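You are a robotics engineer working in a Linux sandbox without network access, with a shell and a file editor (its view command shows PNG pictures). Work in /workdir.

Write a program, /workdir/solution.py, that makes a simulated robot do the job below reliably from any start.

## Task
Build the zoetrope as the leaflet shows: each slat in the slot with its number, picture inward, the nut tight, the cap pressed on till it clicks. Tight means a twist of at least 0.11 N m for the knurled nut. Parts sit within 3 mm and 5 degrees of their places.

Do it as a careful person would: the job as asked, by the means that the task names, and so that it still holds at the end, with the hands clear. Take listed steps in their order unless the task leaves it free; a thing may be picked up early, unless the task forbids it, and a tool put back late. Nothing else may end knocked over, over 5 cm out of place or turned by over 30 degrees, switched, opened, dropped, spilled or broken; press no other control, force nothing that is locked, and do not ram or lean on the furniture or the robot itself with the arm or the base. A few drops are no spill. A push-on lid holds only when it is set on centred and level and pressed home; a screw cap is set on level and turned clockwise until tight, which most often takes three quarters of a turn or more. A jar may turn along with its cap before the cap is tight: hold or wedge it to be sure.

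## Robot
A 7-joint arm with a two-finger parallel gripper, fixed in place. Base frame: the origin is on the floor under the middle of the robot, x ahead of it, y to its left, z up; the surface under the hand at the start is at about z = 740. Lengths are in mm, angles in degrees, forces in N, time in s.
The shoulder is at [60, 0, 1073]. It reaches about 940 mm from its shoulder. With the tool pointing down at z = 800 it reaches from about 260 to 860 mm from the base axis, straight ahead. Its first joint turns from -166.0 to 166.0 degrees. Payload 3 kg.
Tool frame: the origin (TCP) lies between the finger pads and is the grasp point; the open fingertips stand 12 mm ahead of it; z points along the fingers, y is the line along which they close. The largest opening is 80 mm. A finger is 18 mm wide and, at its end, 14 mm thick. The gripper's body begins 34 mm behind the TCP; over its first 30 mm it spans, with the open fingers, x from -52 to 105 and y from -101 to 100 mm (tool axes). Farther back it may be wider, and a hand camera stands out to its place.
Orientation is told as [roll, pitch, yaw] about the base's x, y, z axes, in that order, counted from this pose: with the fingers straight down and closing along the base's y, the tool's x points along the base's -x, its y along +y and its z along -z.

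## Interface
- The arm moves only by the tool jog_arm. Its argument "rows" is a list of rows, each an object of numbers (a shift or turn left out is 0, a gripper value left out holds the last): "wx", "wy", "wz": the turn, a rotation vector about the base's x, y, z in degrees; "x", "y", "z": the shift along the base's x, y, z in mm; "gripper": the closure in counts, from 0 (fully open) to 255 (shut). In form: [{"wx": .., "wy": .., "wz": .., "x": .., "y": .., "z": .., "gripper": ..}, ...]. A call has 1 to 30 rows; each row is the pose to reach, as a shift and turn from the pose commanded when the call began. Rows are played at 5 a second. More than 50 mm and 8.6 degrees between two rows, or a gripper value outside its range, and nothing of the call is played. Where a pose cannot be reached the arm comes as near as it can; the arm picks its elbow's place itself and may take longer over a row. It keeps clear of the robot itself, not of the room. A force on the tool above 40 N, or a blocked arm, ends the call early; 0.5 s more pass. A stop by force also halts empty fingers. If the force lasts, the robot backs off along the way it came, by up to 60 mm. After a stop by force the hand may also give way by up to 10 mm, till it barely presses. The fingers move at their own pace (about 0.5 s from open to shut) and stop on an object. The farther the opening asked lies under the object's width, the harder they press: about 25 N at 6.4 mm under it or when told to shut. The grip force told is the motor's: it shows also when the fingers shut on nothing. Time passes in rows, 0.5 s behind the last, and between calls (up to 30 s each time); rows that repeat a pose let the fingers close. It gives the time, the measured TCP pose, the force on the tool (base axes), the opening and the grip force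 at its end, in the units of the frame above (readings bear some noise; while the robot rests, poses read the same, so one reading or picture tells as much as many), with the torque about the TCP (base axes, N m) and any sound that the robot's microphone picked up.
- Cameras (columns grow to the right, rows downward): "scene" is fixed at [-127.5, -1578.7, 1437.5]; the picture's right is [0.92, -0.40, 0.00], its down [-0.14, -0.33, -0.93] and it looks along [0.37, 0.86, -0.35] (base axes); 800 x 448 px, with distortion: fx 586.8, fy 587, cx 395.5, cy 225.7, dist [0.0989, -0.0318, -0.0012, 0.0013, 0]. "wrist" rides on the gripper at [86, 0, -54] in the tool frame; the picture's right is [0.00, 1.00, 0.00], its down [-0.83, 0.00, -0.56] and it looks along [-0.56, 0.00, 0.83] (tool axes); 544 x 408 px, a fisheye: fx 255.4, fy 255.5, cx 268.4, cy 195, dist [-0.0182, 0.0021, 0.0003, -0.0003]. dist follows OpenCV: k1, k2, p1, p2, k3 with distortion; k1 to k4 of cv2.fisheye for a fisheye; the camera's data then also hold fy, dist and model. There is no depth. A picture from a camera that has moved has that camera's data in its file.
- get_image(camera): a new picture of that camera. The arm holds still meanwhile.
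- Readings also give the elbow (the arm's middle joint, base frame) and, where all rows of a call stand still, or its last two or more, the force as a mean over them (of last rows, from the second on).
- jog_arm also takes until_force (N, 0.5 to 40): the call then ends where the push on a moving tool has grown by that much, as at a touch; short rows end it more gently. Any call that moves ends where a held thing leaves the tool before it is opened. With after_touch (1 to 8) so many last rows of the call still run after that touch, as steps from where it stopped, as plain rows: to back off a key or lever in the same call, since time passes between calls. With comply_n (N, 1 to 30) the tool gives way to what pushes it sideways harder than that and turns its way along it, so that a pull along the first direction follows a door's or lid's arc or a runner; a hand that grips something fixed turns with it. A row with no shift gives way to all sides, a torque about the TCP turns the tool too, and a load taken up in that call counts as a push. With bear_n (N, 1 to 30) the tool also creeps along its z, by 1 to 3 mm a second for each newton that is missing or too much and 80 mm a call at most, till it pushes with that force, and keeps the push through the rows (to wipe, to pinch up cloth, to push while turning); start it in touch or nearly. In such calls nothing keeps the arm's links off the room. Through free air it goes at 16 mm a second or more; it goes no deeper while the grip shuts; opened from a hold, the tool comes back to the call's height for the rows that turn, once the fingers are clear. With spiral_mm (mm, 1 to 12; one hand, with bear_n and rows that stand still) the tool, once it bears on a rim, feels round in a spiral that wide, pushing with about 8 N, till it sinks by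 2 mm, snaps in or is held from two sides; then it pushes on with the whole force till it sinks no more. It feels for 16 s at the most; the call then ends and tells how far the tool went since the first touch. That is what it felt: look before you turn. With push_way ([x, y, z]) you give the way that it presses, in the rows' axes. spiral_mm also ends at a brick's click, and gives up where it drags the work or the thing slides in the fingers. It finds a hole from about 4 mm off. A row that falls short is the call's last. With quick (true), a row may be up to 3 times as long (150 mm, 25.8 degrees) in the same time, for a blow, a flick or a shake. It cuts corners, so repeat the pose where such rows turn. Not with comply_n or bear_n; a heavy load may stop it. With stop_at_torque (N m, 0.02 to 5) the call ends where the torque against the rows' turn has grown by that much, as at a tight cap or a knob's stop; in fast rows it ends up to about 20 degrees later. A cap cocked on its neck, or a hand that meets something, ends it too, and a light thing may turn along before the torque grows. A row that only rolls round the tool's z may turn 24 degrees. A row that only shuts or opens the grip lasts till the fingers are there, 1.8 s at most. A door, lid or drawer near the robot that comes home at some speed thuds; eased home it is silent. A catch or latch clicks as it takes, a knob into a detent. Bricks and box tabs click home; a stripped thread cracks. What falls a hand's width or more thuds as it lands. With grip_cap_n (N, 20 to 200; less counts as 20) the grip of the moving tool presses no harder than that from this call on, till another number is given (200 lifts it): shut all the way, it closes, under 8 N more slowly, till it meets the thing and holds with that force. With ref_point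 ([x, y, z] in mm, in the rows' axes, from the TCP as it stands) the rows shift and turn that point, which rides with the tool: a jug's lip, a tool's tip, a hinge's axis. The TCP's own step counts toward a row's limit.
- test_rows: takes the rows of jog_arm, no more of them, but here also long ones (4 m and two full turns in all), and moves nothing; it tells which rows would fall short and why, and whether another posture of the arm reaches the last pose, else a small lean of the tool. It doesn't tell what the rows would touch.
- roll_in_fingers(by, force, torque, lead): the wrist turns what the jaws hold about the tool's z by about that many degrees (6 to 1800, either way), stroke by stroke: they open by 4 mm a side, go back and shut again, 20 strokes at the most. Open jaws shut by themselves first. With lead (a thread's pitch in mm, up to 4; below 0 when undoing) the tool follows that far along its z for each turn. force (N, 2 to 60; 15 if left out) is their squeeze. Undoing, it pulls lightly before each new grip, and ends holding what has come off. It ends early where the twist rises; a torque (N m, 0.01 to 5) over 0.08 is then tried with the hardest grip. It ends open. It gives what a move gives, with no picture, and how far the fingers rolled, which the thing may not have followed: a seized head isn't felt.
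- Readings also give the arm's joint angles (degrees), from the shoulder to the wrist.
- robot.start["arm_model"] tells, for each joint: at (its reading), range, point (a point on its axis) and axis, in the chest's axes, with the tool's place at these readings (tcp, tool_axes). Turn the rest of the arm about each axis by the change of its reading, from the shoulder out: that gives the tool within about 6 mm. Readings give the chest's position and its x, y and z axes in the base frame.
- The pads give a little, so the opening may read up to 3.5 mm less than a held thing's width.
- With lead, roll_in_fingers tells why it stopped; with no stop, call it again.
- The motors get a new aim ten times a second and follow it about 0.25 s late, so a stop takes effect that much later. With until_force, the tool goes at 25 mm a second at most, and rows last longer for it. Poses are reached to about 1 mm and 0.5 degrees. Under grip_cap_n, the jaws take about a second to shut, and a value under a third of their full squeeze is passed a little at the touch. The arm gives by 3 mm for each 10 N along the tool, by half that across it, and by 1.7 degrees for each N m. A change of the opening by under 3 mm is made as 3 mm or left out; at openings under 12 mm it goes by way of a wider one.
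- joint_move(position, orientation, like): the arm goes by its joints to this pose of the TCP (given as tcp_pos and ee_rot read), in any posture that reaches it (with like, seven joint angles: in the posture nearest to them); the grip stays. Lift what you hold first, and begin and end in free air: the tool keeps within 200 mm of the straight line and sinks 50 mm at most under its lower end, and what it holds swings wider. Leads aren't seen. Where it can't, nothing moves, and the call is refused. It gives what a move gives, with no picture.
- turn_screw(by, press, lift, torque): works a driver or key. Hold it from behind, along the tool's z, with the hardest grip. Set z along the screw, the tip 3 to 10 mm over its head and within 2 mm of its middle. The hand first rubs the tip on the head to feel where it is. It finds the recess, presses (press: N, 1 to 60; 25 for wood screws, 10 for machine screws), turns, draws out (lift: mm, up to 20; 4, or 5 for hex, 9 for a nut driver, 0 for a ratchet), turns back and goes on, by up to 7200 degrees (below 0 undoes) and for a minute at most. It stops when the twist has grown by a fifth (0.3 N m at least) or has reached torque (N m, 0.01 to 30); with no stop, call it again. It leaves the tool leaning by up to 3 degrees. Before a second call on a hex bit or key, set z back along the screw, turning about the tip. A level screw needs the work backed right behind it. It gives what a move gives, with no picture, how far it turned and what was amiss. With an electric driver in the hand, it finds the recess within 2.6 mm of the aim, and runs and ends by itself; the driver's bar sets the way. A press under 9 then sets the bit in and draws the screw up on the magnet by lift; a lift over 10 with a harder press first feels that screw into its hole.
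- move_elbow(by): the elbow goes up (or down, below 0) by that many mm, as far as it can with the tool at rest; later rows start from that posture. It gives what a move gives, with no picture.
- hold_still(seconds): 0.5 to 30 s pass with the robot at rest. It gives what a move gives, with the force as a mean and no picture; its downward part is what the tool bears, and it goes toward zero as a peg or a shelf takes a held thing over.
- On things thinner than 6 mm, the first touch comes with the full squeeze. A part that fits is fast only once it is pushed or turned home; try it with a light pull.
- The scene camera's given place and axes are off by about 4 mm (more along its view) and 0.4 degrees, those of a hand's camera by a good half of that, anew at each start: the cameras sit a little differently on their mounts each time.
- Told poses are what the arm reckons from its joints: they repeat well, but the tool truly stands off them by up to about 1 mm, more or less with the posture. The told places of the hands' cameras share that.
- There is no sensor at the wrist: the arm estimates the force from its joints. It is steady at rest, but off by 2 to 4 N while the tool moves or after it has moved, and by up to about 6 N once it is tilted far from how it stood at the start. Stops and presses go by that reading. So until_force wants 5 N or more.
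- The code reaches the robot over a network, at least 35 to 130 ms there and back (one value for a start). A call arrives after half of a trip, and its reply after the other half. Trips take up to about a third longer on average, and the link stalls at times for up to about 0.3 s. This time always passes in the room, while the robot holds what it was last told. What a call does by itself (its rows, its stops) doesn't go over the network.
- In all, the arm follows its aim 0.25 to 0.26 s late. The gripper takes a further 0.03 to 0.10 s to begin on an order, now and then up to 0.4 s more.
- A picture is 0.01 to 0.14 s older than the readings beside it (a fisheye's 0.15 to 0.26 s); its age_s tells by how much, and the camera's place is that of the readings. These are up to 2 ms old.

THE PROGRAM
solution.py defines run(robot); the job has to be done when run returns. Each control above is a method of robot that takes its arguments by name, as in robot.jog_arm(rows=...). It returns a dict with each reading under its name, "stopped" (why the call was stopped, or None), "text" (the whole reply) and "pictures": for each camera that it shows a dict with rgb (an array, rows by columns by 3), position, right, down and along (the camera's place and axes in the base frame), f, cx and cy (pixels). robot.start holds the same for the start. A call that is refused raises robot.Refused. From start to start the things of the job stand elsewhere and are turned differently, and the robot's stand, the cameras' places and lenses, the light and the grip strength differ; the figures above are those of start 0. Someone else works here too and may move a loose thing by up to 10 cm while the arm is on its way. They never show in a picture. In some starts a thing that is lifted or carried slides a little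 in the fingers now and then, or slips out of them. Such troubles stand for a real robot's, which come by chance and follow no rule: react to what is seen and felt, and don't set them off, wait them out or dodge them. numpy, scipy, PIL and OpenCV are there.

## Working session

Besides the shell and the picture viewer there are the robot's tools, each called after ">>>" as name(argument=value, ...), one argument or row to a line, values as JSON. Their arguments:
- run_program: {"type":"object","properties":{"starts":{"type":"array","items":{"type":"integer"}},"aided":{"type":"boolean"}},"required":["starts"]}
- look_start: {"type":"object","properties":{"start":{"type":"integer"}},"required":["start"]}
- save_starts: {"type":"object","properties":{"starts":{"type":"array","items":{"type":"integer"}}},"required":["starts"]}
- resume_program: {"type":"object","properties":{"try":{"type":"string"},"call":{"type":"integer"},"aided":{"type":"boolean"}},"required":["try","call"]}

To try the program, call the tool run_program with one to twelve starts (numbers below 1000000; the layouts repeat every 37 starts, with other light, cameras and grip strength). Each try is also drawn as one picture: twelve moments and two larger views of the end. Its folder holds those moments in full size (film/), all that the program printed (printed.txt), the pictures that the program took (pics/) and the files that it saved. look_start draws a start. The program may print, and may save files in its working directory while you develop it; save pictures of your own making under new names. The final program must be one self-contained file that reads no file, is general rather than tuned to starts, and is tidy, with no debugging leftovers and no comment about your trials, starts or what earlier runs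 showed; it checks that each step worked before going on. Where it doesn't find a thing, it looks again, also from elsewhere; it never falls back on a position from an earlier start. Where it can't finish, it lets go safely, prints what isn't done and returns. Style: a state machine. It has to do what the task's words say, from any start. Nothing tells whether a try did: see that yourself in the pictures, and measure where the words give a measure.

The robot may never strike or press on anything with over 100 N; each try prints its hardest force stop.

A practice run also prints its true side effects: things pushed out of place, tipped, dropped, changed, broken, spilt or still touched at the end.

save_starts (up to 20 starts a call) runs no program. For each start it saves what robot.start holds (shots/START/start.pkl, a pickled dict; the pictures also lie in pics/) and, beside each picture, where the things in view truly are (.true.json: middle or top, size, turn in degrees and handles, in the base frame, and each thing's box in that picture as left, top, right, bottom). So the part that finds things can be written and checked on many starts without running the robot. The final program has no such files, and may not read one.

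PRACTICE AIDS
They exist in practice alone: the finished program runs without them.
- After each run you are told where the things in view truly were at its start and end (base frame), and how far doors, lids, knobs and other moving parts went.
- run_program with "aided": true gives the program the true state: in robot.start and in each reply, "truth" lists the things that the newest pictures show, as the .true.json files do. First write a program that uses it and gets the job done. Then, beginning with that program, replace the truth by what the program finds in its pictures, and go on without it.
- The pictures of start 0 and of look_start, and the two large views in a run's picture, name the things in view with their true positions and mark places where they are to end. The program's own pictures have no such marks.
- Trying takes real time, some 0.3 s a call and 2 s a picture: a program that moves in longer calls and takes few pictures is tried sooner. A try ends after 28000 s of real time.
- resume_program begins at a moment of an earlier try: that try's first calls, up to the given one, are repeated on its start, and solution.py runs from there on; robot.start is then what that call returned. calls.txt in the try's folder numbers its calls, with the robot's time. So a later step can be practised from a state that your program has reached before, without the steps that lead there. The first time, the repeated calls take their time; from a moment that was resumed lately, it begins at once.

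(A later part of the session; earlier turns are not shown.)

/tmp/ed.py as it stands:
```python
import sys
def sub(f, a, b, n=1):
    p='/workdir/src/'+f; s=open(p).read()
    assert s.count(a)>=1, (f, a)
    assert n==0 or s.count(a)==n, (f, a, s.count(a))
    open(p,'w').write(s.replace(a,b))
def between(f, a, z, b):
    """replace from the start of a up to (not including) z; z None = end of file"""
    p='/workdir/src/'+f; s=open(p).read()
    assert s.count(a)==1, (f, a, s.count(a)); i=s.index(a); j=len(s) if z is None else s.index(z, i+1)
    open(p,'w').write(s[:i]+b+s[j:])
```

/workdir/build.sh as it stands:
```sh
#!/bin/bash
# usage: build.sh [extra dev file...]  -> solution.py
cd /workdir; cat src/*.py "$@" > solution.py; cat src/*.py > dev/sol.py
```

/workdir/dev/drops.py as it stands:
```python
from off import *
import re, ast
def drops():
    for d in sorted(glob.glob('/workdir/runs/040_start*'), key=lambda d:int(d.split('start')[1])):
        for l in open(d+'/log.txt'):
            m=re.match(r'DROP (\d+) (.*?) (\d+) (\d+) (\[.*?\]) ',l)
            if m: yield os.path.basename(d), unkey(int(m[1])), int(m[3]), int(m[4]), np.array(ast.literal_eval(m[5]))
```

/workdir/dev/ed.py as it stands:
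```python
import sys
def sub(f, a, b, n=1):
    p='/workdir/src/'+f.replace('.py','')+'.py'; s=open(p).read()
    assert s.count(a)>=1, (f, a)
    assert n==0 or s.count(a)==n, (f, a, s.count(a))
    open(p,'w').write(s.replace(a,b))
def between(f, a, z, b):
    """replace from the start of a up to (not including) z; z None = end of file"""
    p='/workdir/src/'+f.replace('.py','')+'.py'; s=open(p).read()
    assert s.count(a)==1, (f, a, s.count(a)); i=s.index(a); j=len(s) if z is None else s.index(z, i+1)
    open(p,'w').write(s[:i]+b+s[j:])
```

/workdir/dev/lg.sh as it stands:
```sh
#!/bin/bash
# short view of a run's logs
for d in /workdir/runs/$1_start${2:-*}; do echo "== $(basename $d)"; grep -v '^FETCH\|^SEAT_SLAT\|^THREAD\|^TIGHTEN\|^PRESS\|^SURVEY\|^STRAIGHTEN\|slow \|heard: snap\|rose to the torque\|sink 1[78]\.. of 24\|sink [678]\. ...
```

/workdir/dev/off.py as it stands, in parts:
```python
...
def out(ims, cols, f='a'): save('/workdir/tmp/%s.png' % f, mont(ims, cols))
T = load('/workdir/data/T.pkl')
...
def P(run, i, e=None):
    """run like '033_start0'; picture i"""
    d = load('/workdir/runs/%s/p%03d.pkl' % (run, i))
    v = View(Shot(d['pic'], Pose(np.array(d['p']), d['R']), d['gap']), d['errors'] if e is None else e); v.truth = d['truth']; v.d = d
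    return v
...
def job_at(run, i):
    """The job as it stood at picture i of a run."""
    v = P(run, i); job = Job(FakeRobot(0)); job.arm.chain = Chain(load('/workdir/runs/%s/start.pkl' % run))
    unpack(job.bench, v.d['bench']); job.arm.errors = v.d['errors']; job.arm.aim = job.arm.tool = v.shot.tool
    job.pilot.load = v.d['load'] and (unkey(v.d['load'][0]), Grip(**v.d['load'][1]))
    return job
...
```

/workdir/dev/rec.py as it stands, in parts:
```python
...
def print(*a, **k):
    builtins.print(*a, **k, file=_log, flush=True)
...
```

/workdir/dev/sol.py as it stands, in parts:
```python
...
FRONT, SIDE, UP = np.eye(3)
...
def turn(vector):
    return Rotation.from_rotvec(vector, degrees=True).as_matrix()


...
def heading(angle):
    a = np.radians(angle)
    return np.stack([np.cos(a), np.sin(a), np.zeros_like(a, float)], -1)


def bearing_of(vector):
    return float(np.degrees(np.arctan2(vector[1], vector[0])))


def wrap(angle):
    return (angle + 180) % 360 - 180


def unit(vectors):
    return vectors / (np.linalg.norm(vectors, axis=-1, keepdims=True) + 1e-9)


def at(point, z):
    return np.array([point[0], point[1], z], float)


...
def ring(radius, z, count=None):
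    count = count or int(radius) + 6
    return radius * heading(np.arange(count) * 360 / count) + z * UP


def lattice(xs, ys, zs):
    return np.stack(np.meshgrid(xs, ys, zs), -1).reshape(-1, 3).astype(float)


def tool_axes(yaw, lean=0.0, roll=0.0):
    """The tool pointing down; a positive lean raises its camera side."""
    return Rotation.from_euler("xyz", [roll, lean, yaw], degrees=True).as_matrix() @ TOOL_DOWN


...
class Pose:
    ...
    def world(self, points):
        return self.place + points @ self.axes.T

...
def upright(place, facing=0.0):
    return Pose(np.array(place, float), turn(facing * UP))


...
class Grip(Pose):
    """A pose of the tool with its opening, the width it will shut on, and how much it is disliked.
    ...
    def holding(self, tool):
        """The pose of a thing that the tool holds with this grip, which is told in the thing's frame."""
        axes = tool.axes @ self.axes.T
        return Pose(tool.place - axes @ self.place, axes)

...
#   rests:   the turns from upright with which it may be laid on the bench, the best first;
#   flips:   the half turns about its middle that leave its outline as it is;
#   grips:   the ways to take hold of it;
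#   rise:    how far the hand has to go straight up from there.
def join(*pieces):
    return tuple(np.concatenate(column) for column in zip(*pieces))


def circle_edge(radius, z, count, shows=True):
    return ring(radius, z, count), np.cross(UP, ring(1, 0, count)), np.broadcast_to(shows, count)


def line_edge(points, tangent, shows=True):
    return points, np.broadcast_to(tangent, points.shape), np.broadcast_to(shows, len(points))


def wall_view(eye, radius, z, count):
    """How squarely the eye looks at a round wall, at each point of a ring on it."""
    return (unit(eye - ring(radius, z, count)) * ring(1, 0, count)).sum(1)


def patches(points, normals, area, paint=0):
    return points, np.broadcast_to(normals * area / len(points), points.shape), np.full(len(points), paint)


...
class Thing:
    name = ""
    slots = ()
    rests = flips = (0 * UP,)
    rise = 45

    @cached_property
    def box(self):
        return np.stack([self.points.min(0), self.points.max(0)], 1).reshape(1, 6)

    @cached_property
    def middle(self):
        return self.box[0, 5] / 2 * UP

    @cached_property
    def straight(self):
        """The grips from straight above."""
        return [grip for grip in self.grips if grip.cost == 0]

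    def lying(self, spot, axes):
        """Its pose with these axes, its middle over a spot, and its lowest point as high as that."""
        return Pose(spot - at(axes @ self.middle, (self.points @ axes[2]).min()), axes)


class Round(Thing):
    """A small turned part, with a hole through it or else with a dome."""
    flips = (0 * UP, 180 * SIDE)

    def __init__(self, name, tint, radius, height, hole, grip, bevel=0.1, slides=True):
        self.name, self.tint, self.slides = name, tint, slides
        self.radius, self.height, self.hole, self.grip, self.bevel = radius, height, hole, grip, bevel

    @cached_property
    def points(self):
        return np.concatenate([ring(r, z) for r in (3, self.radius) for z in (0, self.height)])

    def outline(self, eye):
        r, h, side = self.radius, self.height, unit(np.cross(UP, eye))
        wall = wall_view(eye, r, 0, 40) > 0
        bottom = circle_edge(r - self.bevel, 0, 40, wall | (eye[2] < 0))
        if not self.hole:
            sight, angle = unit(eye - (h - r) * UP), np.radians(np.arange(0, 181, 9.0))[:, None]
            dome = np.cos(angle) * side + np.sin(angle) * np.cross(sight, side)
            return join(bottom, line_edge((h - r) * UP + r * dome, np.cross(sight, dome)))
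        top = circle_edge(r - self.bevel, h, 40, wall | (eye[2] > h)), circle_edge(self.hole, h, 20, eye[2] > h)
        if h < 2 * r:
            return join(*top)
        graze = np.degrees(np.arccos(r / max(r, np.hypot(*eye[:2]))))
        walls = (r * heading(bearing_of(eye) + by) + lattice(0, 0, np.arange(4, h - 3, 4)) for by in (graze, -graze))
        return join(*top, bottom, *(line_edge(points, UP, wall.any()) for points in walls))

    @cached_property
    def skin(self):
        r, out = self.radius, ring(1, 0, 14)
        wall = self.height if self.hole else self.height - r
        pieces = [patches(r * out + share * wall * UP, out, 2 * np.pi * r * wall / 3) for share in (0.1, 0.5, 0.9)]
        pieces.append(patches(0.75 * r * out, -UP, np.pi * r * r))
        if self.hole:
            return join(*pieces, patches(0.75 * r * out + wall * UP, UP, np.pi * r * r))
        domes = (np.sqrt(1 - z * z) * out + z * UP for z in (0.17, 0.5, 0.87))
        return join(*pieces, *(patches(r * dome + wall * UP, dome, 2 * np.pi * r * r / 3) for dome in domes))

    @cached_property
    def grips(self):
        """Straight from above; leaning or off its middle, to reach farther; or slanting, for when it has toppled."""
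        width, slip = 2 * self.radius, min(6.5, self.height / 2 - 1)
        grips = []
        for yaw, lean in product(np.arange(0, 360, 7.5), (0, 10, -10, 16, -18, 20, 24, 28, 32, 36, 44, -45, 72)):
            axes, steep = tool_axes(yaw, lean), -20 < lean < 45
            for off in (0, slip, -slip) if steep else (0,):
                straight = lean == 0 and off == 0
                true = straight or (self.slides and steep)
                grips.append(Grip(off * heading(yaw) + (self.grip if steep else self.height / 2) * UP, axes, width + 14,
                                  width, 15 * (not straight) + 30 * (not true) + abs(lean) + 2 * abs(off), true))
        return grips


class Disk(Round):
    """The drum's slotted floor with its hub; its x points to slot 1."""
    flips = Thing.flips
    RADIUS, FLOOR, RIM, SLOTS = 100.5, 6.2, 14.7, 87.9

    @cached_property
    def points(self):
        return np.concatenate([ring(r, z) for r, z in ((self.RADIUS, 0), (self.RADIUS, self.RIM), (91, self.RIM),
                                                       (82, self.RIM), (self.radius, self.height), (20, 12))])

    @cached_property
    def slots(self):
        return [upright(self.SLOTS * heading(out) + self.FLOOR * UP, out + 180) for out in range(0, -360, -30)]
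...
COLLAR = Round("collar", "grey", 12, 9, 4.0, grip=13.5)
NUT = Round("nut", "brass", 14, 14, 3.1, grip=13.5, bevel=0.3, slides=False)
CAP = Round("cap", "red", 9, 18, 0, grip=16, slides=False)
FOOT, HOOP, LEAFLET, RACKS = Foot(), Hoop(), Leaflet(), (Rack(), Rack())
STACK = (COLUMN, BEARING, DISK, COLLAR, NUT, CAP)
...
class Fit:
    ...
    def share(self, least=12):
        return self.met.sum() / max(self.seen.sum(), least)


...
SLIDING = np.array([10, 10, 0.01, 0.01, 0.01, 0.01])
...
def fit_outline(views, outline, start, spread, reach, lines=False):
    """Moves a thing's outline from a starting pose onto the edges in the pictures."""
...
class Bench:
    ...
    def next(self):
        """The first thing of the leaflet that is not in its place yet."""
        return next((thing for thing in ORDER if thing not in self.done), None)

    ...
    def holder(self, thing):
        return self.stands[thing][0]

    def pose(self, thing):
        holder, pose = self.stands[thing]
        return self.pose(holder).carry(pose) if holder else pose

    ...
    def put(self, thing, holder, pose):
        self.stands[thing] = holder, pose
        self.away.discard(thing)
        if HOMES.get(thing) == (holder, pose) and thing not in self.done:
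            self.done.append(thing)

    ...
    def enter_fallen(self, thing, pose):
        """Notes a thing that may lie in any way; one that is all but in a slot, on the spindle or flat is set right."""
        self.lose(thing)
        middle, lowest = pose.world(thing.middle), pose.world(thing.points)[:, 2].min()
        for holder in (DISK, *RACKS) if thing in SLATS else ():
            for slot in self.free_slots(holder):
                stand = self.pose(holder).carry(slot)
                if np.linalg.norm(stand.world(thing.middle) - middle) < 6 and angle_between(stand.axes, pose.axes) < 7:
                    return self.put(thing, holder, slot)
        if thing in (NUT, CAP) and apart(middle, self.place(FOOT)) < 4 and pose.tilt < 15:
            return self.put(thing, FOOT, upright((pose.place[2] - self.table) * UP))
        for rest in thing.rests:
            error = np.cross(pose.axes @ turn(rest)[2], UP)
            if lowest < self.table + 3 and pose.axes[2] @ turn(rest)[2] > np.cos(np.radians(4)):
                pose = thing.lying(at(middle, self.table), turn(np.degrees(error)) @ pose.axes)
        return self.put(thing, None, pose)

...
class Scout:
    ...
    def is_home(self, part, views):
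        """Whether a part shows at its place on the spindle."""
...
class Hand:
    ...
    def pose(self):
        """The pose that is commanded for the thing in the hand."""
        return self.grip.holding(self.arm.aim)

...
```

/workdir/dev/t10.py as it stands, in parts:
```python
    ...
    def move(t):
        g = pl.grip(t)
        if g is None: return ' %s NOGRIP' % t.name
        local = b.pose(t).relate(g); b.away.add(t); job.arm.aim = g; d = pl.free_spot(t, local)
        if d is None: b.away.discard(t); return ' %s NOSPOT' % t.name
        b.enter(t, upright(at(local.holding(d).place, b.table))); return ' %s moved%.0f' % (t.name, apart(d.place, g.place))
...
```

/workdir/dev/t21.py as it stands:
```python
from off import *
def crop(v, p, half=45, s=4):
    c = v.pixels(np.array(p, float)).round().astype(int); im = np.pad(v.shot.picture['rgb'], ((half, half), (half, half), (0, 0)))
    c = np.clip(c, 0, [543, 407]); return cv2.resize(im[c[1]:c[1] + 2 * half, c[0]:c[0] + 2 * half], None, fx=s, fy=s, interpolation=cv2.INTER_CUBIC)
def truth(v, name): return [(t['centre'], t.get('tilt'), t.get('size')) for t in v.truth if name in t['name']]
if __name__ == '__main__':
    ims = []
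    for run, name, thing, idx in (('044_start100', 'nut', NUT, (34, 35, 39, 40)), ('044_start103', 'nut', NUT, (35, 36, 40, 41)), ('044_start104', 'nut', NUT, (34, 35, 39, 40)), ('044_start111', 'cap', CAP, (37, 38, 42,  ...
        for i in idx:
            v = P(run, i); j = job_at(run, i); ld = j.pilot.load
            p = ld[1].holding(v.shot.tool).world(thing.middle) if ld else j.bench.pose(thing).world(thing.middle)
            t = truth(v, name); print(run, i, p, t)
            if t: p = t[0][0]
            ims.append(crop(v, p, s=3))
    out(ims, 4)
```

View /workdir/tmp/a.png

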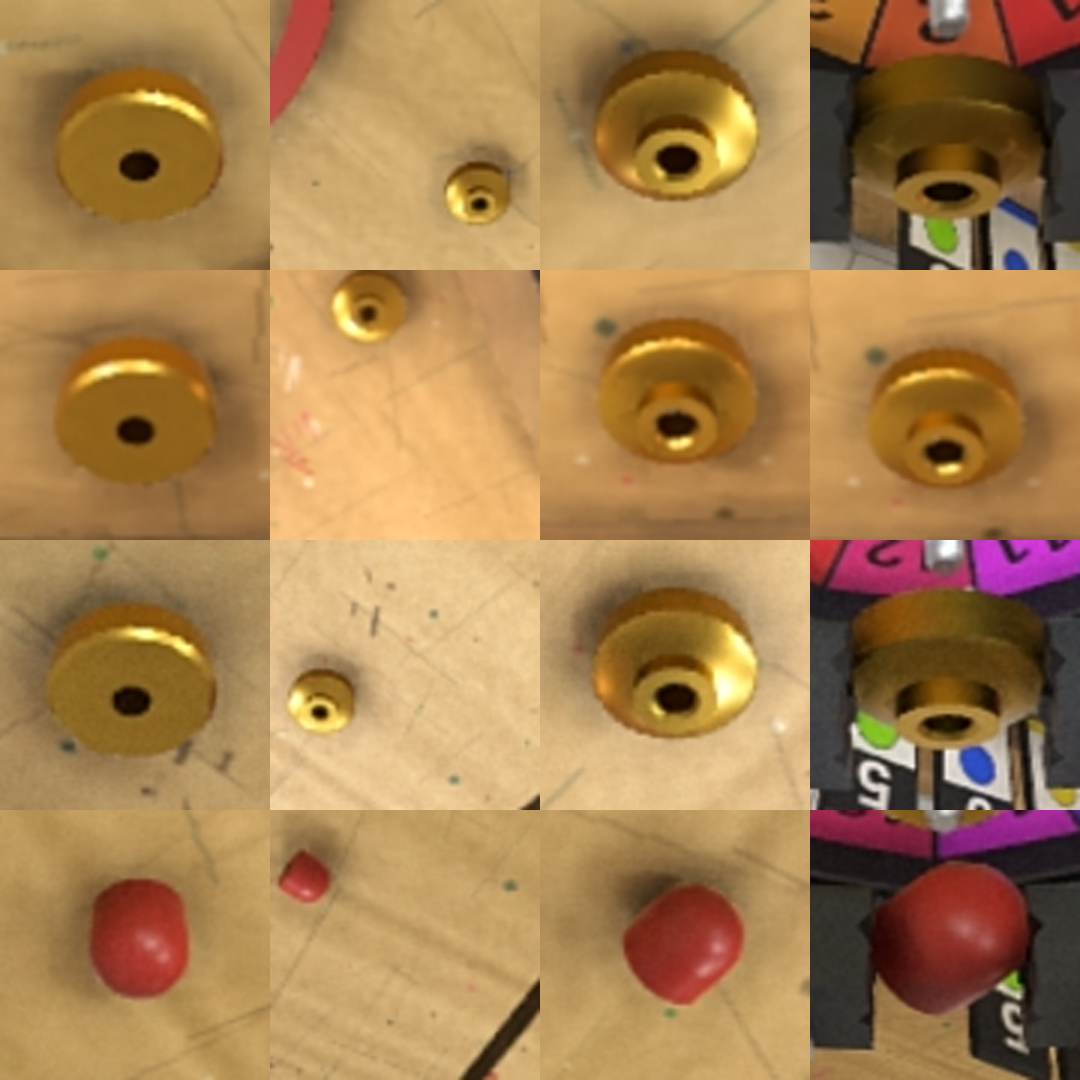

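```bash
cd /workdir; for f in runs/0{38,39,41,44}_start*/log.txt; do awk -v F=$(basename $(dirname $f)) '/^[A-Z_]+ /{st=$0} /left the tool|heard: thud|hold nothing/ && /^   !/{print F, "|", st, "|", substr($0,1,110)}' $f | head -4; done | cut -c1-200; grep -h HAND runs/0{39,41,44}_start*/log.txt | wc -l; for f in runs/0{39,41,44}_start*/log.txt; do grep HAND $f | grep -v hoop | head -3 | sed "s#^#$(basename $(dirname $f))#"; done | cut -c1-120 | head -30; grep -v "slow\|HAND" runs/044_start102/log.txt | sed -n '/FETCH nut/,/SEARCH/p' | cut -c1-200
```

```text
038_start0 | THREAD column t=126 p=23 c=91 |    ! 92 jog_arm t=127 [497.7, 368.9, 919.6] 0.0 stopped in row 5: the held thing left the tool; the commanded 
039_start1 | GIVE_UP slat 7 t=880 p=61 c=497 |    ! 499 jog_arm t=881 [206.6, 795.8, 1183.4] 18.8  ['heard: thud, thud'] 
039_start10 | THREAD column t=129 p=23 c=91 |    ! 92 jog_arm t=130 [-36.6, 661.3, 796.2] 0.0 stopped in row 1: the held thing left the tool; the commanded 
039_start10 | SEAT_SLAT slat 6 t=770 p=64 c=444 |    ! 446 joint_move t=775 [420.4, 351.3, 1050.6] 0.0 the held thing left the tool; the commanded pose is now t
039_start14 | FETCH slat 11 t=891 p=71 c=516 |    ! 530 jog_arm t=908 [239.7, 716.0, 857.3] 0.0 stopped in row 3: the held thing left the tool; the commanded
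041_start10 | THREAD column t=122 p=23 c=89 |    ! 90 jog_arm t=124 [-36.5, 661.9, 884.0] 0.0 stopped in row 4: the held thing left the tool; the commanded 
041_start10 | SEAT_SLAT slat 9 t=874 p=73 c=536 |    ! 538 joint_move t=877 [64.8, 502.1, 1020.6] 0.0 the held thing left the tool; the commanded pose is now th
044_start100 | THREAD nut t=267 p=35 c=180 |    ! 181 jog_arm t=269 [637.4, -10.1, 906.7] 0.0 stopped in row 5: the held thing left the tool; the commanded
044_start101 | SEAT_SLAT slat 1 t=547 p=44 c=279 |    ! 280 jog_arm t=549 [587.8, 319.4, 990.6] 0.0 stopped in row 5: the held thing left the tool; the commanded
044_start103 | THREAD nut t=319 p=36 c=209 |    ! 210 jog_arm t=320 [753.5, 180.3, 877.1] 0.0 stopped in row 4: the held thing left the tool; the commanded
044_start104 | THREAD nut t=262 p=35 c=179 |    ! 180 jog_arm t=264 [739.0, -49.7, 870.2] 0.0 stopped in row 4: the held thing left the tool; the commanded
044_start106 | FETCH slat 7 t=722 p=59 c=404 |    ! 418 jog_arm t=739 [375.1, 683.4, 856.9] 0.0 stopped in row 3: the held thing left the tool; the commanded
044_start107 | FETCH slat 9 t=806 p=65 c=469 |    ! 483 jog_arm t=826 [359.7, 597.8, 857.5] 0.0 stopped in row 3: the held thing left the tool; the commanded
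044_start107 | SEAT_SLAT slat 10 t=937 p=78 c=553 |    ! 554 jog_arm t=939 [722.0, 247.9, 1013.6] 0.0 stopped in row 6: the held thing left the tool; the commande
044_start108 | SEAT_SLAT slat 4 t=621 p=51 c=349 |    ! 350 jog_arm t=622 [287.9, 652.5, 917.6] 0.0 stopped in row 3: the held thing left the tool; the commanded
044_start109 | THREAD column t=124 p=23 c=89 |    ! 90 jog_arm t=126 [265.7, 725.1, 918.4] 0.0 stopped in row 5: the held thing left the tool; the commanded 
044_start109 | THREAD column t=169 p=28 c=116 |    ! 117 jog_arm t=170 [307.9, 684.9, 896.8] 0.0 stopped in row 5: the held thing left the tool; the commanded
044_start111 | THREAD cap t=464 p=38 c=214 |    ! 215 jog_arm t=465 [366.3, -538.1, 909.1] 0.0 stopped in row 5: the held thing left the tool; the commande
33
039_start11   HAND slat 12 p 77 off [-0.3 -0.6 -0.2] tilt 45 gap 5.0
039_start11   HAND slat 12 p 78 off [-1.   0.5 -0.3] tilt 45 gap 5.0
039_start11   HAND slat 12 p 79 off [-0.8 -0.5  0.7] tilt 45 gap 5.0
039_start16   HAND slat 8 p 69 off [ 2.7  0.5 -0. ] tilt 0 gap 5.0
039_start16   HAND slat 8 p 70 off [10.7 -0.   3.2] tilt 2 gap 5.0
039_start16   HAND slat 8 p 71 off [11.5  0.1  3.7] tilt 2 gap 5.0
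039_start25   HAND slat 6 p 57 off [-1.  -0.5 -2.4] tilt 0 gap 4.9
039_start25   HAND slat 10 p 70 off [-0.7 -0.1 -1.5] tilt 22 gap 4.9
039_start25   HAND slat 10 p 71 off [-0.6 -0.  -1.7] tilt 21 gap 4.9
039_start6   HAND slat 12 p 81 off [  0.6  11.9 120.2] tilt 0 gap 4.8
039_start6   HAND slat 12 p 82 off [-33.9  11.8  33.3] tilt 0 gap 4.8
039_start6   HAND slat 12 p 83 off [78.3 -7.3 71.9] tilt 4 gap 4.9
041_start10   HAND slat 9 p 70 off [ 0.1 -0.1 12.6] tilt 0 gap 3.8
041_start10   HAND slat 9 p 71 off [-0.6 -0.1 12. ] tilt 0 gap 3.8
041_start10   HAND slat 9 p 72 off [-0.1  0.1 13.8] tilt 0 gap 3.8
044_start105   HAND slat 12 p 76 off [ 44.1   7.9 111.6] tilt 4 gap 5.0
044_start105   HAND slat 12 p 77 off [44.4  8.  24.1] tilt 4 gap 5.0
044_start109   HAND slat 10 p 89 off [-2.7  0.1 14.7] tilt 0 gap 3.8
044_start109   HAND slat 10 p 90 off [-2.9  0.7 15.1] tilt 0 gap 3.8
044_start109   HAND slat 12 p 99 off [-1.4 -0.3 -0.6] tilt 22 gap 4.5
044_start110   HAND slat 12 p 77 off [2.3 0.3 0.2] tilt 0 gap 5.0
FETCH nut t=250 p=35 c=175
THREAD nut t=264 p=36 c=185
   sink 18.1 of 24.0 [ 401.4 -100.3  876. ] [0.3, -1.3, 0.1]
TIGHTEN nut t=275 p=37 c=192
   ! 196 roll_in_fingers t=433 [401.6, -100.5, 865.9] 42.7 the twist at the wrist rose to the torque asked for [] 2.1 
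   twist [np.float64(0.12)] grip 23.0
   twist [np.float64(0.12), np.float64(0.1)] grip 23.1
   twist [np.float64(0.12), np.float64(0.1), np.float64(0.34)] grip 22.7
  TROUBLE the nut is not where it was
SEARCH nut t=446 p=38 c=209
```

```bash
cd /workdir; for s in 101 105 106 107 108 109 110; do dev/lg.sh 044 $s 130; done
```

```text
== 044_start101
SET_DOWN nut t=198 p=30 c=138
   sink 0.7 of 24.0 [333.9 355.2 876.7] [-0.3, 1.3, -1.4]
   sink -0.3 of 24.0 [332.8 350.8 876.7] [-1.0, 0.5, 1.8]
   ! 280 jog_arm t=549 [587.8, 319.4, 990.6] 0.0 stopped in row 5: the held thing left the tool [] -1.5 
  TROUBLE a move ended early: stopped in row 5: the held thing left the tool
SEARCH slat 1 t=552 p=44 c=282
   hunt p48 0.79 0.79 0.18 0.16 0.13 -0.13 -0.50 [567. 237. 753.] tilt 79 true tilt 78 err [-1.  1. -2.]
   hunt p52 0.82 0.82 0.82 0.82 [567. 237. 754.] tilt 78 true tilt 78 err [-1.  1. -1.]
   FOUND slat 1 None [567. 237. 754.] tilt 78 true tilt 78 err [-1.  1. -1.]
   hoop [ 0.1 -0.3 -0.3] tilt 0.2 share 0.91
END calls 726 done 19
   leans [-0.2 -0.5 -0.2 -0.5 -0.8 -0.2 -0.5 -0.5 -1.  -1.  -0.8 -0.7] p 101
== 044_start105
   hoop [-0.9 -0.6  1. ] tilt 0.3 share 0.81
   hoop [-0.9 -0.8  0.7] tilt 0.3 share 0.75
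   hoop [0.  1.7 0.8] tilt 0.3 share 0.72
END calls 699 done 19
   leans [-0.4  0.  -0.8 -1.  -1.  -2.5 -0.6  0.   0.  -0.5 -0.2 -1.5] p 93
== 044_start106
   ! 418 jog_arm t=739 [375.1, 683.4, 856.9] 0.0 stopped in row 3: the held thing left the tool [] -1.2 
  TROUBLE a move ended early: stopped in row 3: the held thing left the tool
SEARCH slat 7 t=744 p=60 c=421
   hunt p64 0.68 0.68 0.31 0.12 [375. 684. 791.] tilt 0 true tilt 0 err [-1.  1. -3.]
   hunt p68 0.63 0.63 0.62 0.62 [375. 684. 792.] tilt 0 true tilt 0 err [-1.  1. -2.]
   FOUND slat 7 rack [375. 684. 793.] tilt 0 true tilt 0 err [-1.  1. -1.]
   hoop [ 0.7 -0.8  0.6] tilt 0.2 share 0.83
END calls 734 done 19
   leans [-0.  -0.1  0.   0.2  0.2  0.   0.4  0.2  0.2 -0.5 -0.5 -0.8] p 99
== 044_start107
   sink 0.1 of 12.0 [358.8 324.9 876.5] [-2.0, 0.2, 4.3]
   sink -0.4 of 12.0 [363.2 326.1 876.5] [0.6, -1.0, 1.1]
   sink 0.0 of 12.0 [360.1 325.3 876.5] [0.1, -0.1, 1.3]
   ! 483 jog_arm t=826 [359.7, 597.8, 857.5] 0.0 stopped in row 3: the held thing left the tool [] 2.0 
  TROUBLE a move ended early: stopped in row 3: the held thing left the tool
SEARCH slat 9 t=831 p=66 c=486
   hunt p70 0.69 0.69 0.38 0.13 0.12 0.12 0.06 [361. 597. 792.] tilt 0 true tilt 0 err [ 1.  0. -2.]
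   hunt p74 0.67 0.66 0.66 0.66 [361. 597. 792.] tilt 0 true tilt 0 err [ 1. -0. -2.]
   FOUND slat 9 rack [360. 597. 793.] tilt 0 true tilt 0 err [ 0. -0. -1.]
   ! 554 jog_arm t=939 [722.0, 247.9, 1013.6] 0.0 stopped in row 6: the held thing left the tool ['heard: thud'] 0.7 
  TROUBLE a move ended early: stopped in row 6: the held thing left the tool
SEARCH slat 10 t=942 p=78 c=556
   hunt p82 0.98 0.06 0.05 0.03 -0.28 [778.  59. 741.] tilt 89 true tilt 90 err [-0. -1. -1.]
   hunt p86 0.93 0.93 0.93 0.93 [778.  59. 741.] tilt 91 true tilt 90 err [-0. -1. -1.]
   FOUND slat 10 None [778.  59. 742.] tilt 90 true tilt 90 err [-0. -1. -0.]
   hoop [-0.2 -0.3  0.3] tilt 0.0 share 0.97
END calls 789 done 19
   leans [ 0.1  0.   0.  -0.2  0.  -0.2 -0.2 -0.2 -0.5 -0.5 -0.8 -0.5] p 113
== 044_start108
   sink 32.2 of 32.9 [425.1 434.  851.2] [1.0, -1.0, 1.2]
   sink -0.2 of 20.3 [425.1 434.2 851.2] [0.3, -2.4, 0.2]
   sink 0.4 of 20.3 [424.5 433.7 851.2] [0.7, -0.8, 0.1]
   sink -0.2 of 20.3 [425.7 434.8 851.2] [0.3, -1.0, 0.9]
   sink 0.3 of 20.3 [425.7 433.7 851.2] [-0.7, -0.8, 1.9]
   sink 0.9 of 20.3 [424.5 434.8 851.2] [0.2, -1.5, 1.2]
   ! 350 jog_arm t=622 [287.9, 652.5, 917.6] 0.0 stopped in row 3: the held thing left the tool [] -0.9 
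  TROUBLE a move ended early: stopped in row 3: the held thing left the tool
SEARCH slat 4 t=626 p=51 c=353
   hunt p55 0.59 0.24 0.20 0.17 0.14 0.13 -0.06 [287. 652. 792.] tilt 4 true tilt 4 err [ 1.  1. -2.]
   hunt p59 0.64 0.28 0.25 0.24 [286. 652. 792.] tilt 3 true tilt 4 err [ 0.  1. -2.]
   FOUND slat 4 rack [288. 653. 793.] tilt 0 true tilt 4 err [ 2.  2. -1.]
   hoop [-0.3 -0.5  0.8] tilt 0.6 share 0.75
END calls 759 done 19
   leans [ 0.1  0.  -0.2 -0.2 -0.5  0.   0.1  0.   0.2 -0.2 -0.5 -0.2] p 99
== 044_start109
   ! 90 jog_arm t=126 [265.7, 725.1, 918.4] 0.0 stopped in row 5: the held thing left the tool ['heard: thud'] 0.7 
  TROUBLE a move ended early: stopped in row 5: the held thing left the tool
SEARCH column t=129 p=23 c=92
   ! 117 jog_arm t=170 [307.9, 684.9, 896.8] 0.0 stopped in row 5: the held thing left the tool [] 0.5 
  TROUBLE a move ended early: stopped in row 5: the held thing left the tool
SEARCH column t=175 p=28 c=120
   hunt p32 0.61 -0.15 -0.19 [266. 746. 757.] tilt 90 true tilt 90 err [ 0. -0. -1.]
   hunt p36 0.69 0.67 0.65 0.64 [266. 746. 757.] tilt 90 true tilt 90 err [-0. -0. -1.]
   FOUND column None [266. 746. 757.] tilt 90 true tilt 90 err [-0. -0. -1.]
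SET_DOWN column t=227 p=36 c=155
  TROUBLE the column is not where it was
SEARCH column t=250 p=37 c=168
SET_DOWN cap t=358 p=48 c=238
   sink -5.8 of 5.5 [462.4 383.4 821.8] [0.6, 1.6, 1.2]
   sink -17.5 of 5.5 [459.4 386.7 821.8] [2.0, 1.5, 1.6]
   sink -5.8 of 5.5 [462.4 383.4 821.8] [-0.1, 1.0, 1.7]
  TROUBLE the disk is not where it was
SEARCH disk t=1146 p=99 c=697
   hoop [-0.  -0.3  0.8] tilt 0.2 share 0.73
END calls 839 done 19
   leans [ 0.4 -0.2  0.2  0.2  0.2  0.2  0.2  0.1 -0.2 -0.2 -0.5 -0.2] p 118
== 044_start110
SET_DOWN nut t=196 p=29 c=134
   ! 571 jog_arm t=936 [307.3, -547.9, 833.9] 6.6 stopped in row 1: the force on the tool passed its limit at 40 N (the readings a
   hoop [0.6 0.6 0.1] tilt 0.2 share 0.90
END calls 710 done 19
   leans [-0.2 -0.5 -0.5 -0.2 -0.1 -0.5 -1.  -1.  -0.8 -0.7 -0.6 -0.5] p 93
```

```bash
cd /workdir
cd dev; cat > t22.py <<'E'
from t21 import *
ims = []
for run, thing, idx in (('044_start111', CAP, (37, 42, 43, 44, 45, 46)), ('044_start101', CAP, (40, 41, 42)), ('044_start105', CAP, (37, 38, 39))):
    for i in idx:
        v = P(run, i); j = job_at(run, i); ld = j.pilot.load
        p = ld[1].holding(v.shot.tool).world(thing.middle) if ld else j.bench.pose(thing).world(thing.middle)
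        ims.append(crop(v, p, half=36, s=4))
out(ims, 4)
E
python3 t22.py
```

```text
(no output)
```

View /workdir/tmp/a.png

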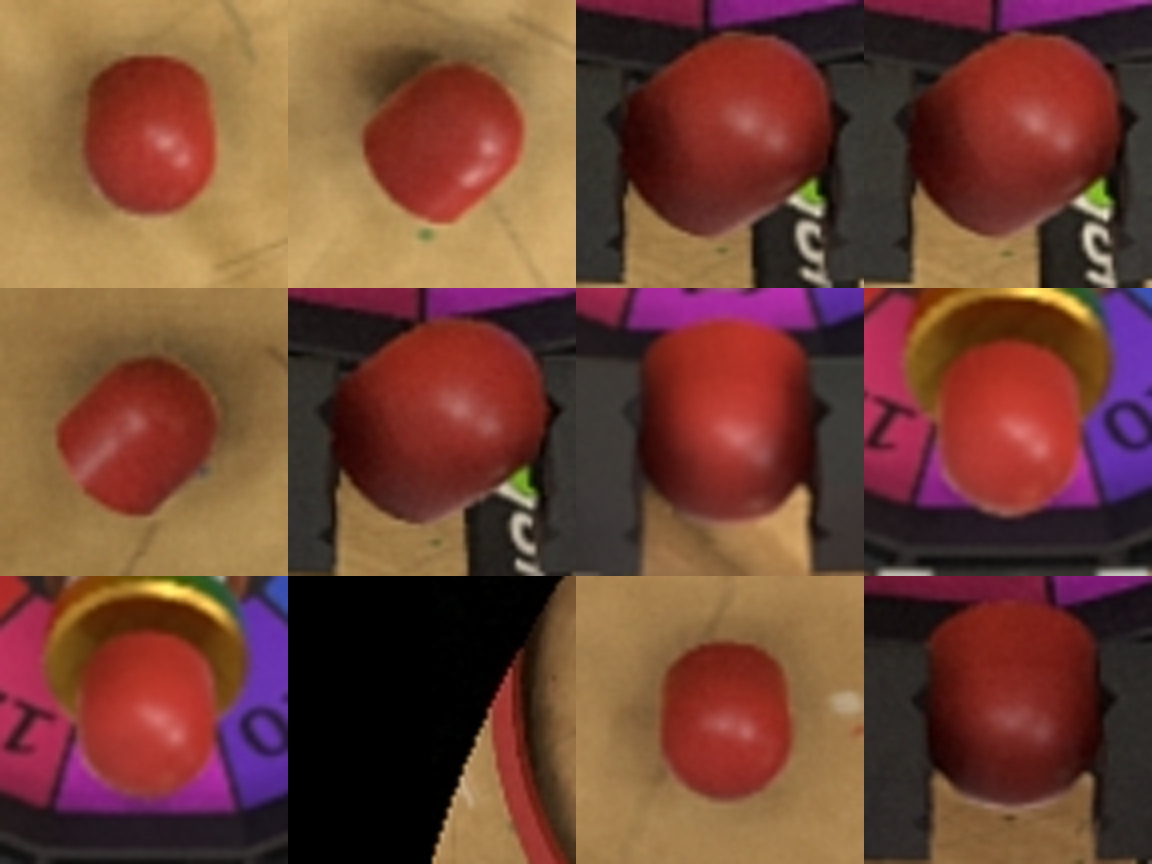

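```bash
cd /workdir; cat dev/t14.py; grep -h "DROP" runs/040_start*/log.txt | grep -v slat | cut -c1-170; cp -r src src_044
```

```text
from drops import *
kind=sys.argv[1]; ims=[]; only=sys.argv[2:] 
cases=list(drops())+[('039_start10',SLATS[5],64,70,np.array([420,351,1050.])),('039_start16',SLATS[7],75,81,np.array([594,107,900.])),('038_start0',COLUMN,23,29,np.array([498,369,920.])),('041_start10',SLATS[8],73,77,np.array([65,502,1020.]))]
for n,(run,thing,a,b,p) in enumerate(cases):
    if (thing in SLATS)!=(kind=='s') or (only and str(n) not in only): continue
    job=job_at(run,a); vs=[P(run,i) for i in range(a,b)]; t0=time.time()
    h=Hunt(thing,vs,job.bench)
    res=h.best([job.bench.pose(thing),job.bench.home(thing)],h.seeds(p,200,job.arm.chain.shoulder))
    q,pose=res[0]; mid=pose.world(thing.middle)
    ts=[t for v in vs for t in v.truth if thing.name.split()[0] in t['name']]; t=min(ts,key=lambda t:np.linalg.norm(t['centre']-mid),default=None)
    print(n,run[9:],thing.name,' '.join('%.2f'%r[0] for r in res[:3]),'m %.2f'%np.divide(*h.score(mid[None],pose.axes[None]))[0],'tilt %.0f'%pose.tilt,t and '%d %s'%(t['tilt'],(mid-t['centre']).round()),flush=True)
    fit=fit_outline(vs,thing.outline,pose,FREE/200,1)
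    i=int(fit.seen.sum(1).argmax()) if kind=='r' else int(np.argmax([abs(unit(pose.local(v.origin)-thing.middle)[0])*(s.sum()>12) for v,s in zip(vs,fit.seen)])); im=draw(vs[i],thing.outline,fit,i,s=1.5 if kind=='s' else 4,crop=120).copy(); im=np.pad(im,((0,240-im.shape[0]),(0,240-im.shape[1]),(0,0)))
    cv2.putText(im,'%d %s'%(n,thing.name),(3,14),0,.5,(255,255,0),2); ims.append(im)
out(ims,7,kind)
DROP 1 bearing 25 31 [199.7, 599.4, 903.6] [([198.0, 600.0, 745.0], 59.0, 0)]
DROP 5 cap 23 29 [360.4, 77.4, 820.6] []
DROP 1 bearing 31 37 [363.9, 403.8, 902.4] [([363.0, 405.0, 745.0], -93.0, 0)]
DROP 0 column 23 29 [457.2, 507.9, 902.5] []
DROP 4 nut 30 36 [311.3, -453.3, 873.0] []
DROP 0 column 24 30 [573.5, 253.8, 914.9] [([596.0, 258.0, 758.0], -81.0, 90)]
DROP 1 bearing 31 37 [289.6, 334.7, 895.8] [([290.0, 334.0, 745.0], -180.0, 0)]
DROP 5 cap 23 29 [718.7, 145.6, 872.2] []
DROP 4 nut 30 36 [575.7, 75.1, 904.5] []
DROP 0 column 23 29 [104.9, 702.5, 890.0] [([98.0, 687.0, 758.0], 101.0, 0)]
DROP 3 collar 30 36 [656.5, 135.6, 846.6] [([657.0, 134.0, 745.0], 153.0, 0)]
DROP 5 cap 23 29 [761.4, 152.8, 812.4] []
DROP 1 bearing 30 36 [44.0, 807.2, 817.4] [([43.0, 809.0, 745.0], 101.0, 0)]
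DROP 5 cap 23 29 [326.5, -376.7, 867.9] []
DROP 4 nut 30 36 [336.9, -88.0, 835.4] []
DROP 5 cap 24 30 [669.4, 50.3, 905.3] []
DROP 0 column 23 29 [400.7, 308.8, 902.9] [([391.0, 294.0, 758.0], 88.0, 0)]
DROP 4 nut 30 36 [302.5, -514.3, 825.6] []
DROP 0 column 23 29 [109.0, 574.2, 849.3] [([130.0, 623.0, 758.0], -135.0, 0)]
DROP 4 nut 30 36 [739.2, -50.6, 898.9] []
DROP 5 cap 23 29 [714.2, 149.2, 841.6] []
DROP 4 nut 30 36 [762.5, 0.2, 835.5] []
```

```bash
cd /workdir/dev; python3 - <<'E'
from ed import *
between('15_kit', 'class Round(Thing):', 'class Disk(Round):', '''class Round(Thing):
    """A small turned part with a hole through it, which is the same either way up."""
    rests = flips = (0 * UP, 180 * SIDE)
    tips = tuple(range(-36, 37, 12))
    slides, slant = True, 20

    def __init__(self, name, tint, radius, height, hole, grip, bevel=0.1):
        self.name, self.tint = name, tint
        self.radius, self.height, self.hole, self.grip, self.bevel = radius, height, hole, grip, bevel

    @cached_property
    def points(self):
        return np.concatenate([ring(r, z) for r in (3, self.radius) for z in (0, self.height)])

    def ups(self, up):
        return UP, -UP, unit(at(up, 0))

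    def rim(self, eye, radius, z, up):
        """The edge of a face that looks up or down."""
        return circle_edge(radius - self.bevel, z, 40, (wall_view(eye, radius, z, 40) > 0) | (up * (eye[2] - z) > 0))

    def bore(self, eye):
        return join(circle_edge(self.hole, self.height, 20, eye[2] > self.height),
                    circle_edge(self.hole, 0, 20, eye[2] < 0))

    def outline(self, eye):
        r, h = self.radius, self.height
        return join(self.rim(eye, r, 0, -1), self.rim(eye, r, h, 1), wall_edges(eye, r, 0, h), self.bore(eye))

    @cached_property
    def skin(self):
        r, h = self.radius, self.height
        return join(wall_patches(r, 0, h), *(patches(ring(0.75 * r, z, 14), up * UP, np.pi * r * r)
                                             for z, up in ((0, -1), (h, 1))))

    @cached_property
    def grips(self):
        """Straight from above; leaning or off its middle, to reach farther; or from any side, to stand it up again."""
        width, slip = 2 * self.radius, min(6.5, self.height / 2 - 1)
        grips = []
        for yaw, lean, off in product(np.arange(0, 360, 7.5), (0, 10, -10, 16, -18, 20, 24, 28, 32, 36, 44),
                                      (0, slip, -slip)):
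            straight = lean == 0 and off == 0
            true = straight or self.slides
            grips.append(Grip(off * heading(yaw) + self.grip * UP, tool_axes(yaw, lean), width + 14, width,
                              15 * (not straight) + 30 * (not true) + abs(lean) + 2 * abs(off), true))
        for yaw, lean in product(range(0, 360, 15), range(-180, 180, 6)):
            tilt = min(abs(wrap(lean + rest[1] - 12)) for rest in self.rests)
            grips.append(Grip(self.middle, tool_axes(yaw, lean), width + 14, width, 150 + 6 * max(tilt - 36, 0)))
        return grips


class Nut(Round):
    """A knurled disc with a boss under it."""
    rests = flips = Thing.flips
    tips = (*Round.tips, 90, -90, 96, -96, 102, -102, 180)
    slides = False
    BOSS, UNDERSIDE = 7, 6
    stances = (180 * SIDE, *(tilt * heading(way) for tilt, way in product((40, 90), range(0, 360, 45))))

    def outline(self, eye):
        r, low, high = self.radius, self.UNDERSIDE, self.height
        points, tangents, shows = join(self.rim(eye, self.BOSS, 0, -1), wall_edges(eye, self.BOSS, 0, low),
                                       circle_edge(self.BOSS, low, 20, wall_view(eye, self.BOSS, low, 20) > 0))
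        passing = points + (eye - points) * ((low - points[:, 2:]) / (eye[2] - points[:, 2:] + 1e-9))
        boss = points, tangents, shows & ((eye[2] < low) | (np.hypot(*passing.T[:2]) > r))
        return join(self.rim(eye, r, low, -1), self.rim(eye, r, high, 1), wall_edges(eye, r, low, high), boss,
                    self.bore(eye))

    @cached_property
    def skin(self):
        r, low = self.radius, self.UNDERSIDE
        return join(wall_patches(r, low, self.height), patches(ring(0.75 * r, self.height, 14), UP, np.pi * r * r),
                    patches(ring(0.75 * r, low, 14), -UP, np.pi * r * r), wall_patches(self.BOSS, 0, low))


class Cap(Round):
    """A short tube under a dome."""
    rests = flips = Thing.flips
    slides = False
    stances = tuple(90 * heading(way) for way in range(0, 360, 30))

    def outline(self, eye):
        r, centre = self.radius, (self.height - self.radius) * UP
        sight = unit(eye - centre)
        side = unit(np.cross(UP, sight))
        round_it = ring(1, 0, 40) @ np.array([side, np.cross(sight, side), sight])
        return join(self.rim(eye, r, 0, -1), wall_edges(eye, r, 0, centre[2]), circle_edge(self.hole, 0, 20, eye[2] < 0),
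                    (centre + r * round_it, np.cross(sight, round_it), round_it[:, 2] > -0.01))

    @cached_property
    def skin(self):
        r, wall = self.radius, self.height - self.radius
        domes = (ring(np.sqrt(1 - z * z), z, 14) for z in (0.17, 0.5, 0.87))
        return join(wall_patches(r, 0, wall), patches(ring(0.75 * r, 0, 14), -UP, np.pi * r * r),
                    *(patches(r * dome + wall * UP, dome, 2 * np.pi * r * r / 3) for dome in domes))


''')
sub('15_kit', '''    """The drum's slotted floor with its hub; its x points to slot 1."""
    flips = Thing.flips
''', '''    """The drum's slotted floor with its hub; its x points to slot 1."""
    rests = flips = Thing.flips
    tips, slant = Thing.tips, Thing.slant
''')
sub('15_kit', '''def patches(points, normals, area, paint=0):
    return points, np.broadcast_to(normals * area / len(points), points.shape), np.full(len(points), paint)
''', '''def wall_edges(eye, radius, low, high):
    """The two lines along which a round wall turns away from the eye."""
    distance = max(radius, np.hypot(*eye[:2]))
    graze, heights = np.degrees(np.arccos(radius / distance)), lattice(0, 0, np.arange(low + 2, high - 1, 2))
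    return join(*(line_edge(radius * heading(bearing_of(eye) + by) + heights, UP, abs(eye[2] - low) < 4 * distance)
                  for by in (graze, -graze)))


def patches(points, normals, area, paint=0):
    return points, np.broadcast_to(normals * area / len(points), points.shape), np.full(len(points), paint)


def wall_patches(radius, low, high):
    return join(*(patches(ring(radius, z, 14), ring(1, 0, 14), 2 * np.pi * radius * (high - low) / 3)
                  for z in np.interp([0.1, 0.5, 0.9], [0, 1], [low, high])))
''')
sub('15_kit', '''    rests = flips = (0 * UP,)
    rise = 45
''', '''    rests = flips = (0 * UP,)
    stances = ()
    tips = (0, 12, -12, 24, -24)
    slant, rise = 4, 45
''')
sub('15_kit', '''    def lying(self, spot, axes):''', '''    def ups(self, up):
        """The directions in it that point up when it lies flat, which may depend on the one that does now."""
        return [turn(rest)[2] for rest in self.rests]

    def lying(self, spot, axes):''')
sub('15_kit', '''#   flips:   the half turns about its middle that leave its outline as it is;
''', '''#   tips:    the tilts from those at which it may be let go;
#   slant:   how far from lying flat it may seem to be when it does;
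#   flips:   the half turns about its middle that leave its outline as it is;
#   stances: the turns from upright in which it may lie, where only its outline tells them apart;
''')
between('15_kit', 'NUT = Round(', 'FOOT, HOOP, LEAFLET', '''NUT = Nut("nut", "brass", 14, 14, 3.1, grip=13.5, bevel=0.3)
CAP = Cap("cap", "red", 9, 18, 3.0, grip=16)
''')
between('70_bench', '        for rest in thing.rests:', '        return self.put(thing, None, pose)', '''        for up in thing.ups(pose.axes[2]):
            if lowest < self.table + 3 and pose.axes[2] @ up > np.cos(np.radians(thing.slant)):
                error = Rotation.align_vectors(UP, pose.axes @ up)[0].as_matrix()
                pose = thing.lying(at(middle, self.table), error @ pose.axes)
''')
E
cd ..; ./build.sh; cd dev; cat > t23.py <<'E'
from t21 import *
import re
# close-up standing checks: share and shift with the new outline against the pose entered by the run
rows = {}
for run in ['044_start%d' % s for s in range(100, 112)] + ['039_start%d' % s for s in (1, 6, 10, 11, 14, 16, 25)]:
    for m in re.finditer(r'^FETCH (column|bearing|collar|nut|cap) t=\d+ p=(\d+)', open('/workdir/runs/%s/log.txt' % run).read(), re.M):
        thing = next(t for t in STACK if t.name == m[1]); i = int(m[2])
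        if not os.path.exists('/workdir/runs/%s/p%03d.pkl' % (run, i + 1)) or len(rows.get((run, thing), [])) > 0: continue
        v = P(run, i); j = job_at(run, i + 1)
        if thing not in j.bench.stands or j.bench.holder(thing): continue
        old = j.bench.pose(thing)
        f = fit_outline([v], thing.outline, upright(old.place + [1, 1, 0]), SLIDING, 5)
        rows.setdefault((run, thing), []).append((f.share(), *((f.pose.place - old.place) @ v.shot.tool.axes)[:2]))
for thing in STACK:
    a = np.array([r[0] for (run, t), r in rows.items() if t is thing])
    if len(a): print(thing.name, len(a), 'share', np.sort(a[:, 0])[[0, 1, 2, len(a) // 2, -1]], 'shift', np.median(a[:, 1:], 0), a[:, 1:].std(0))
E
python3 t23.py
```

```text
column 19 share [0.76 0.77 0.77 0.81 0.89] shift [-0.01  0.01] [0.05 0.16]
bearing 19 share [0.8  0.8  0.85 0.91 0.94] shift [-0.28  0.03] [0.18 0.06]
collar 19 share [0.86 0.9  0.9  0.95 1.  ] shift [-0.13 -0.01] [0.1  0.02]
nut 19 share [0.   0.   0.   0.77 0.93] shift [0.19 0.01] [1.2  0.99]
cap 15 share [0.09 0.2  0.93 0.98 1.  ] shift [-0.01  0.  ] [0.22 1.2 ]
```

```bash
cd /workdir/dev; cat > t23.py <<'E'
from t21 import *
import re
rows = {}
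for run in ['044_start%d' % s for s in range(100, 112)] + ['039_start%d' % s for s in (1, 6, 10, 11, 14, 16, 25)]:
    for m in re.finditer(r'^THREAD (column|bearing|collar|nut|cap) t=\d+ p=(\d+)', open('/workdir/runs/%s/log.txt' % run).read(), re.M):
        thing = next(t for t in STACK if t.name == m[1]); i = int(m[2]) - 1
        if (run, thing) in rows: continue
        v = P(run, i); j = job_at(run, i + 1); old = j.bench.pose(thing); r = []
        for bevel in (0.1, 0.3, 0.6, 0.9):
            thing.bevel = bevel
            f = fit_outline([v], thing.outline, upright(old.place + [1, 1, 0]), SLIDING, 5)
            r.append((f.share(), *((f.pose.place - old.place) @ v.shot.tool.axes)[:2]))
        rows[run, thing] = r
for thing in STACK:
    a = np.array([r for (run, t), r in rows.items() if t is thing])
    if len(a): print(thing.name, len(a), 'share min', a[:, :, 0].min(0), 'med', np.median(a[:, :, 0], 0), 'shift', np.median(a[:, :, 1], 0), a[:, :, 1].std(0))
E
python3 t23.py
```

```text
column 19 share min [0.53 0.6  0.66 0.64] med [0.67 0.77 0.82 0.81] shift [-0.19 -0.2  -0.1  -0.01] [0.17 0.11 0.07 0.01]
bearing 19 share min [0.8  0.78 0.69 0.6 ] med [0.91 0.85 0.75 0.71] shift [-0.28 -0.36 -0.39 -0.47] [0.18 0.16 0.11 0.14]
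collar 19 share min [0.86 0.88 0.75 0.54] med [0.95 0.94 0.81 0.68] shift [-0.13 -0.27 -0.38 -0.5 ] [0.1  0.16 0.17 0.22]
nut 19 share min [0.62 0.7  0.64 0.51] med [0.82 0.81 0.76 0.62] shift [ 0.12  0.17 -0.   -0.1 ] [0.34 0.27 0.16 0.3 ]
cap 15 share min [0.93 0.96 0.98 0.93] med [1.   1.   0.98 0.98] shift [-0.01  0.17  0.45  0.7 ] [0.   0.02 0.04 0.07]
```

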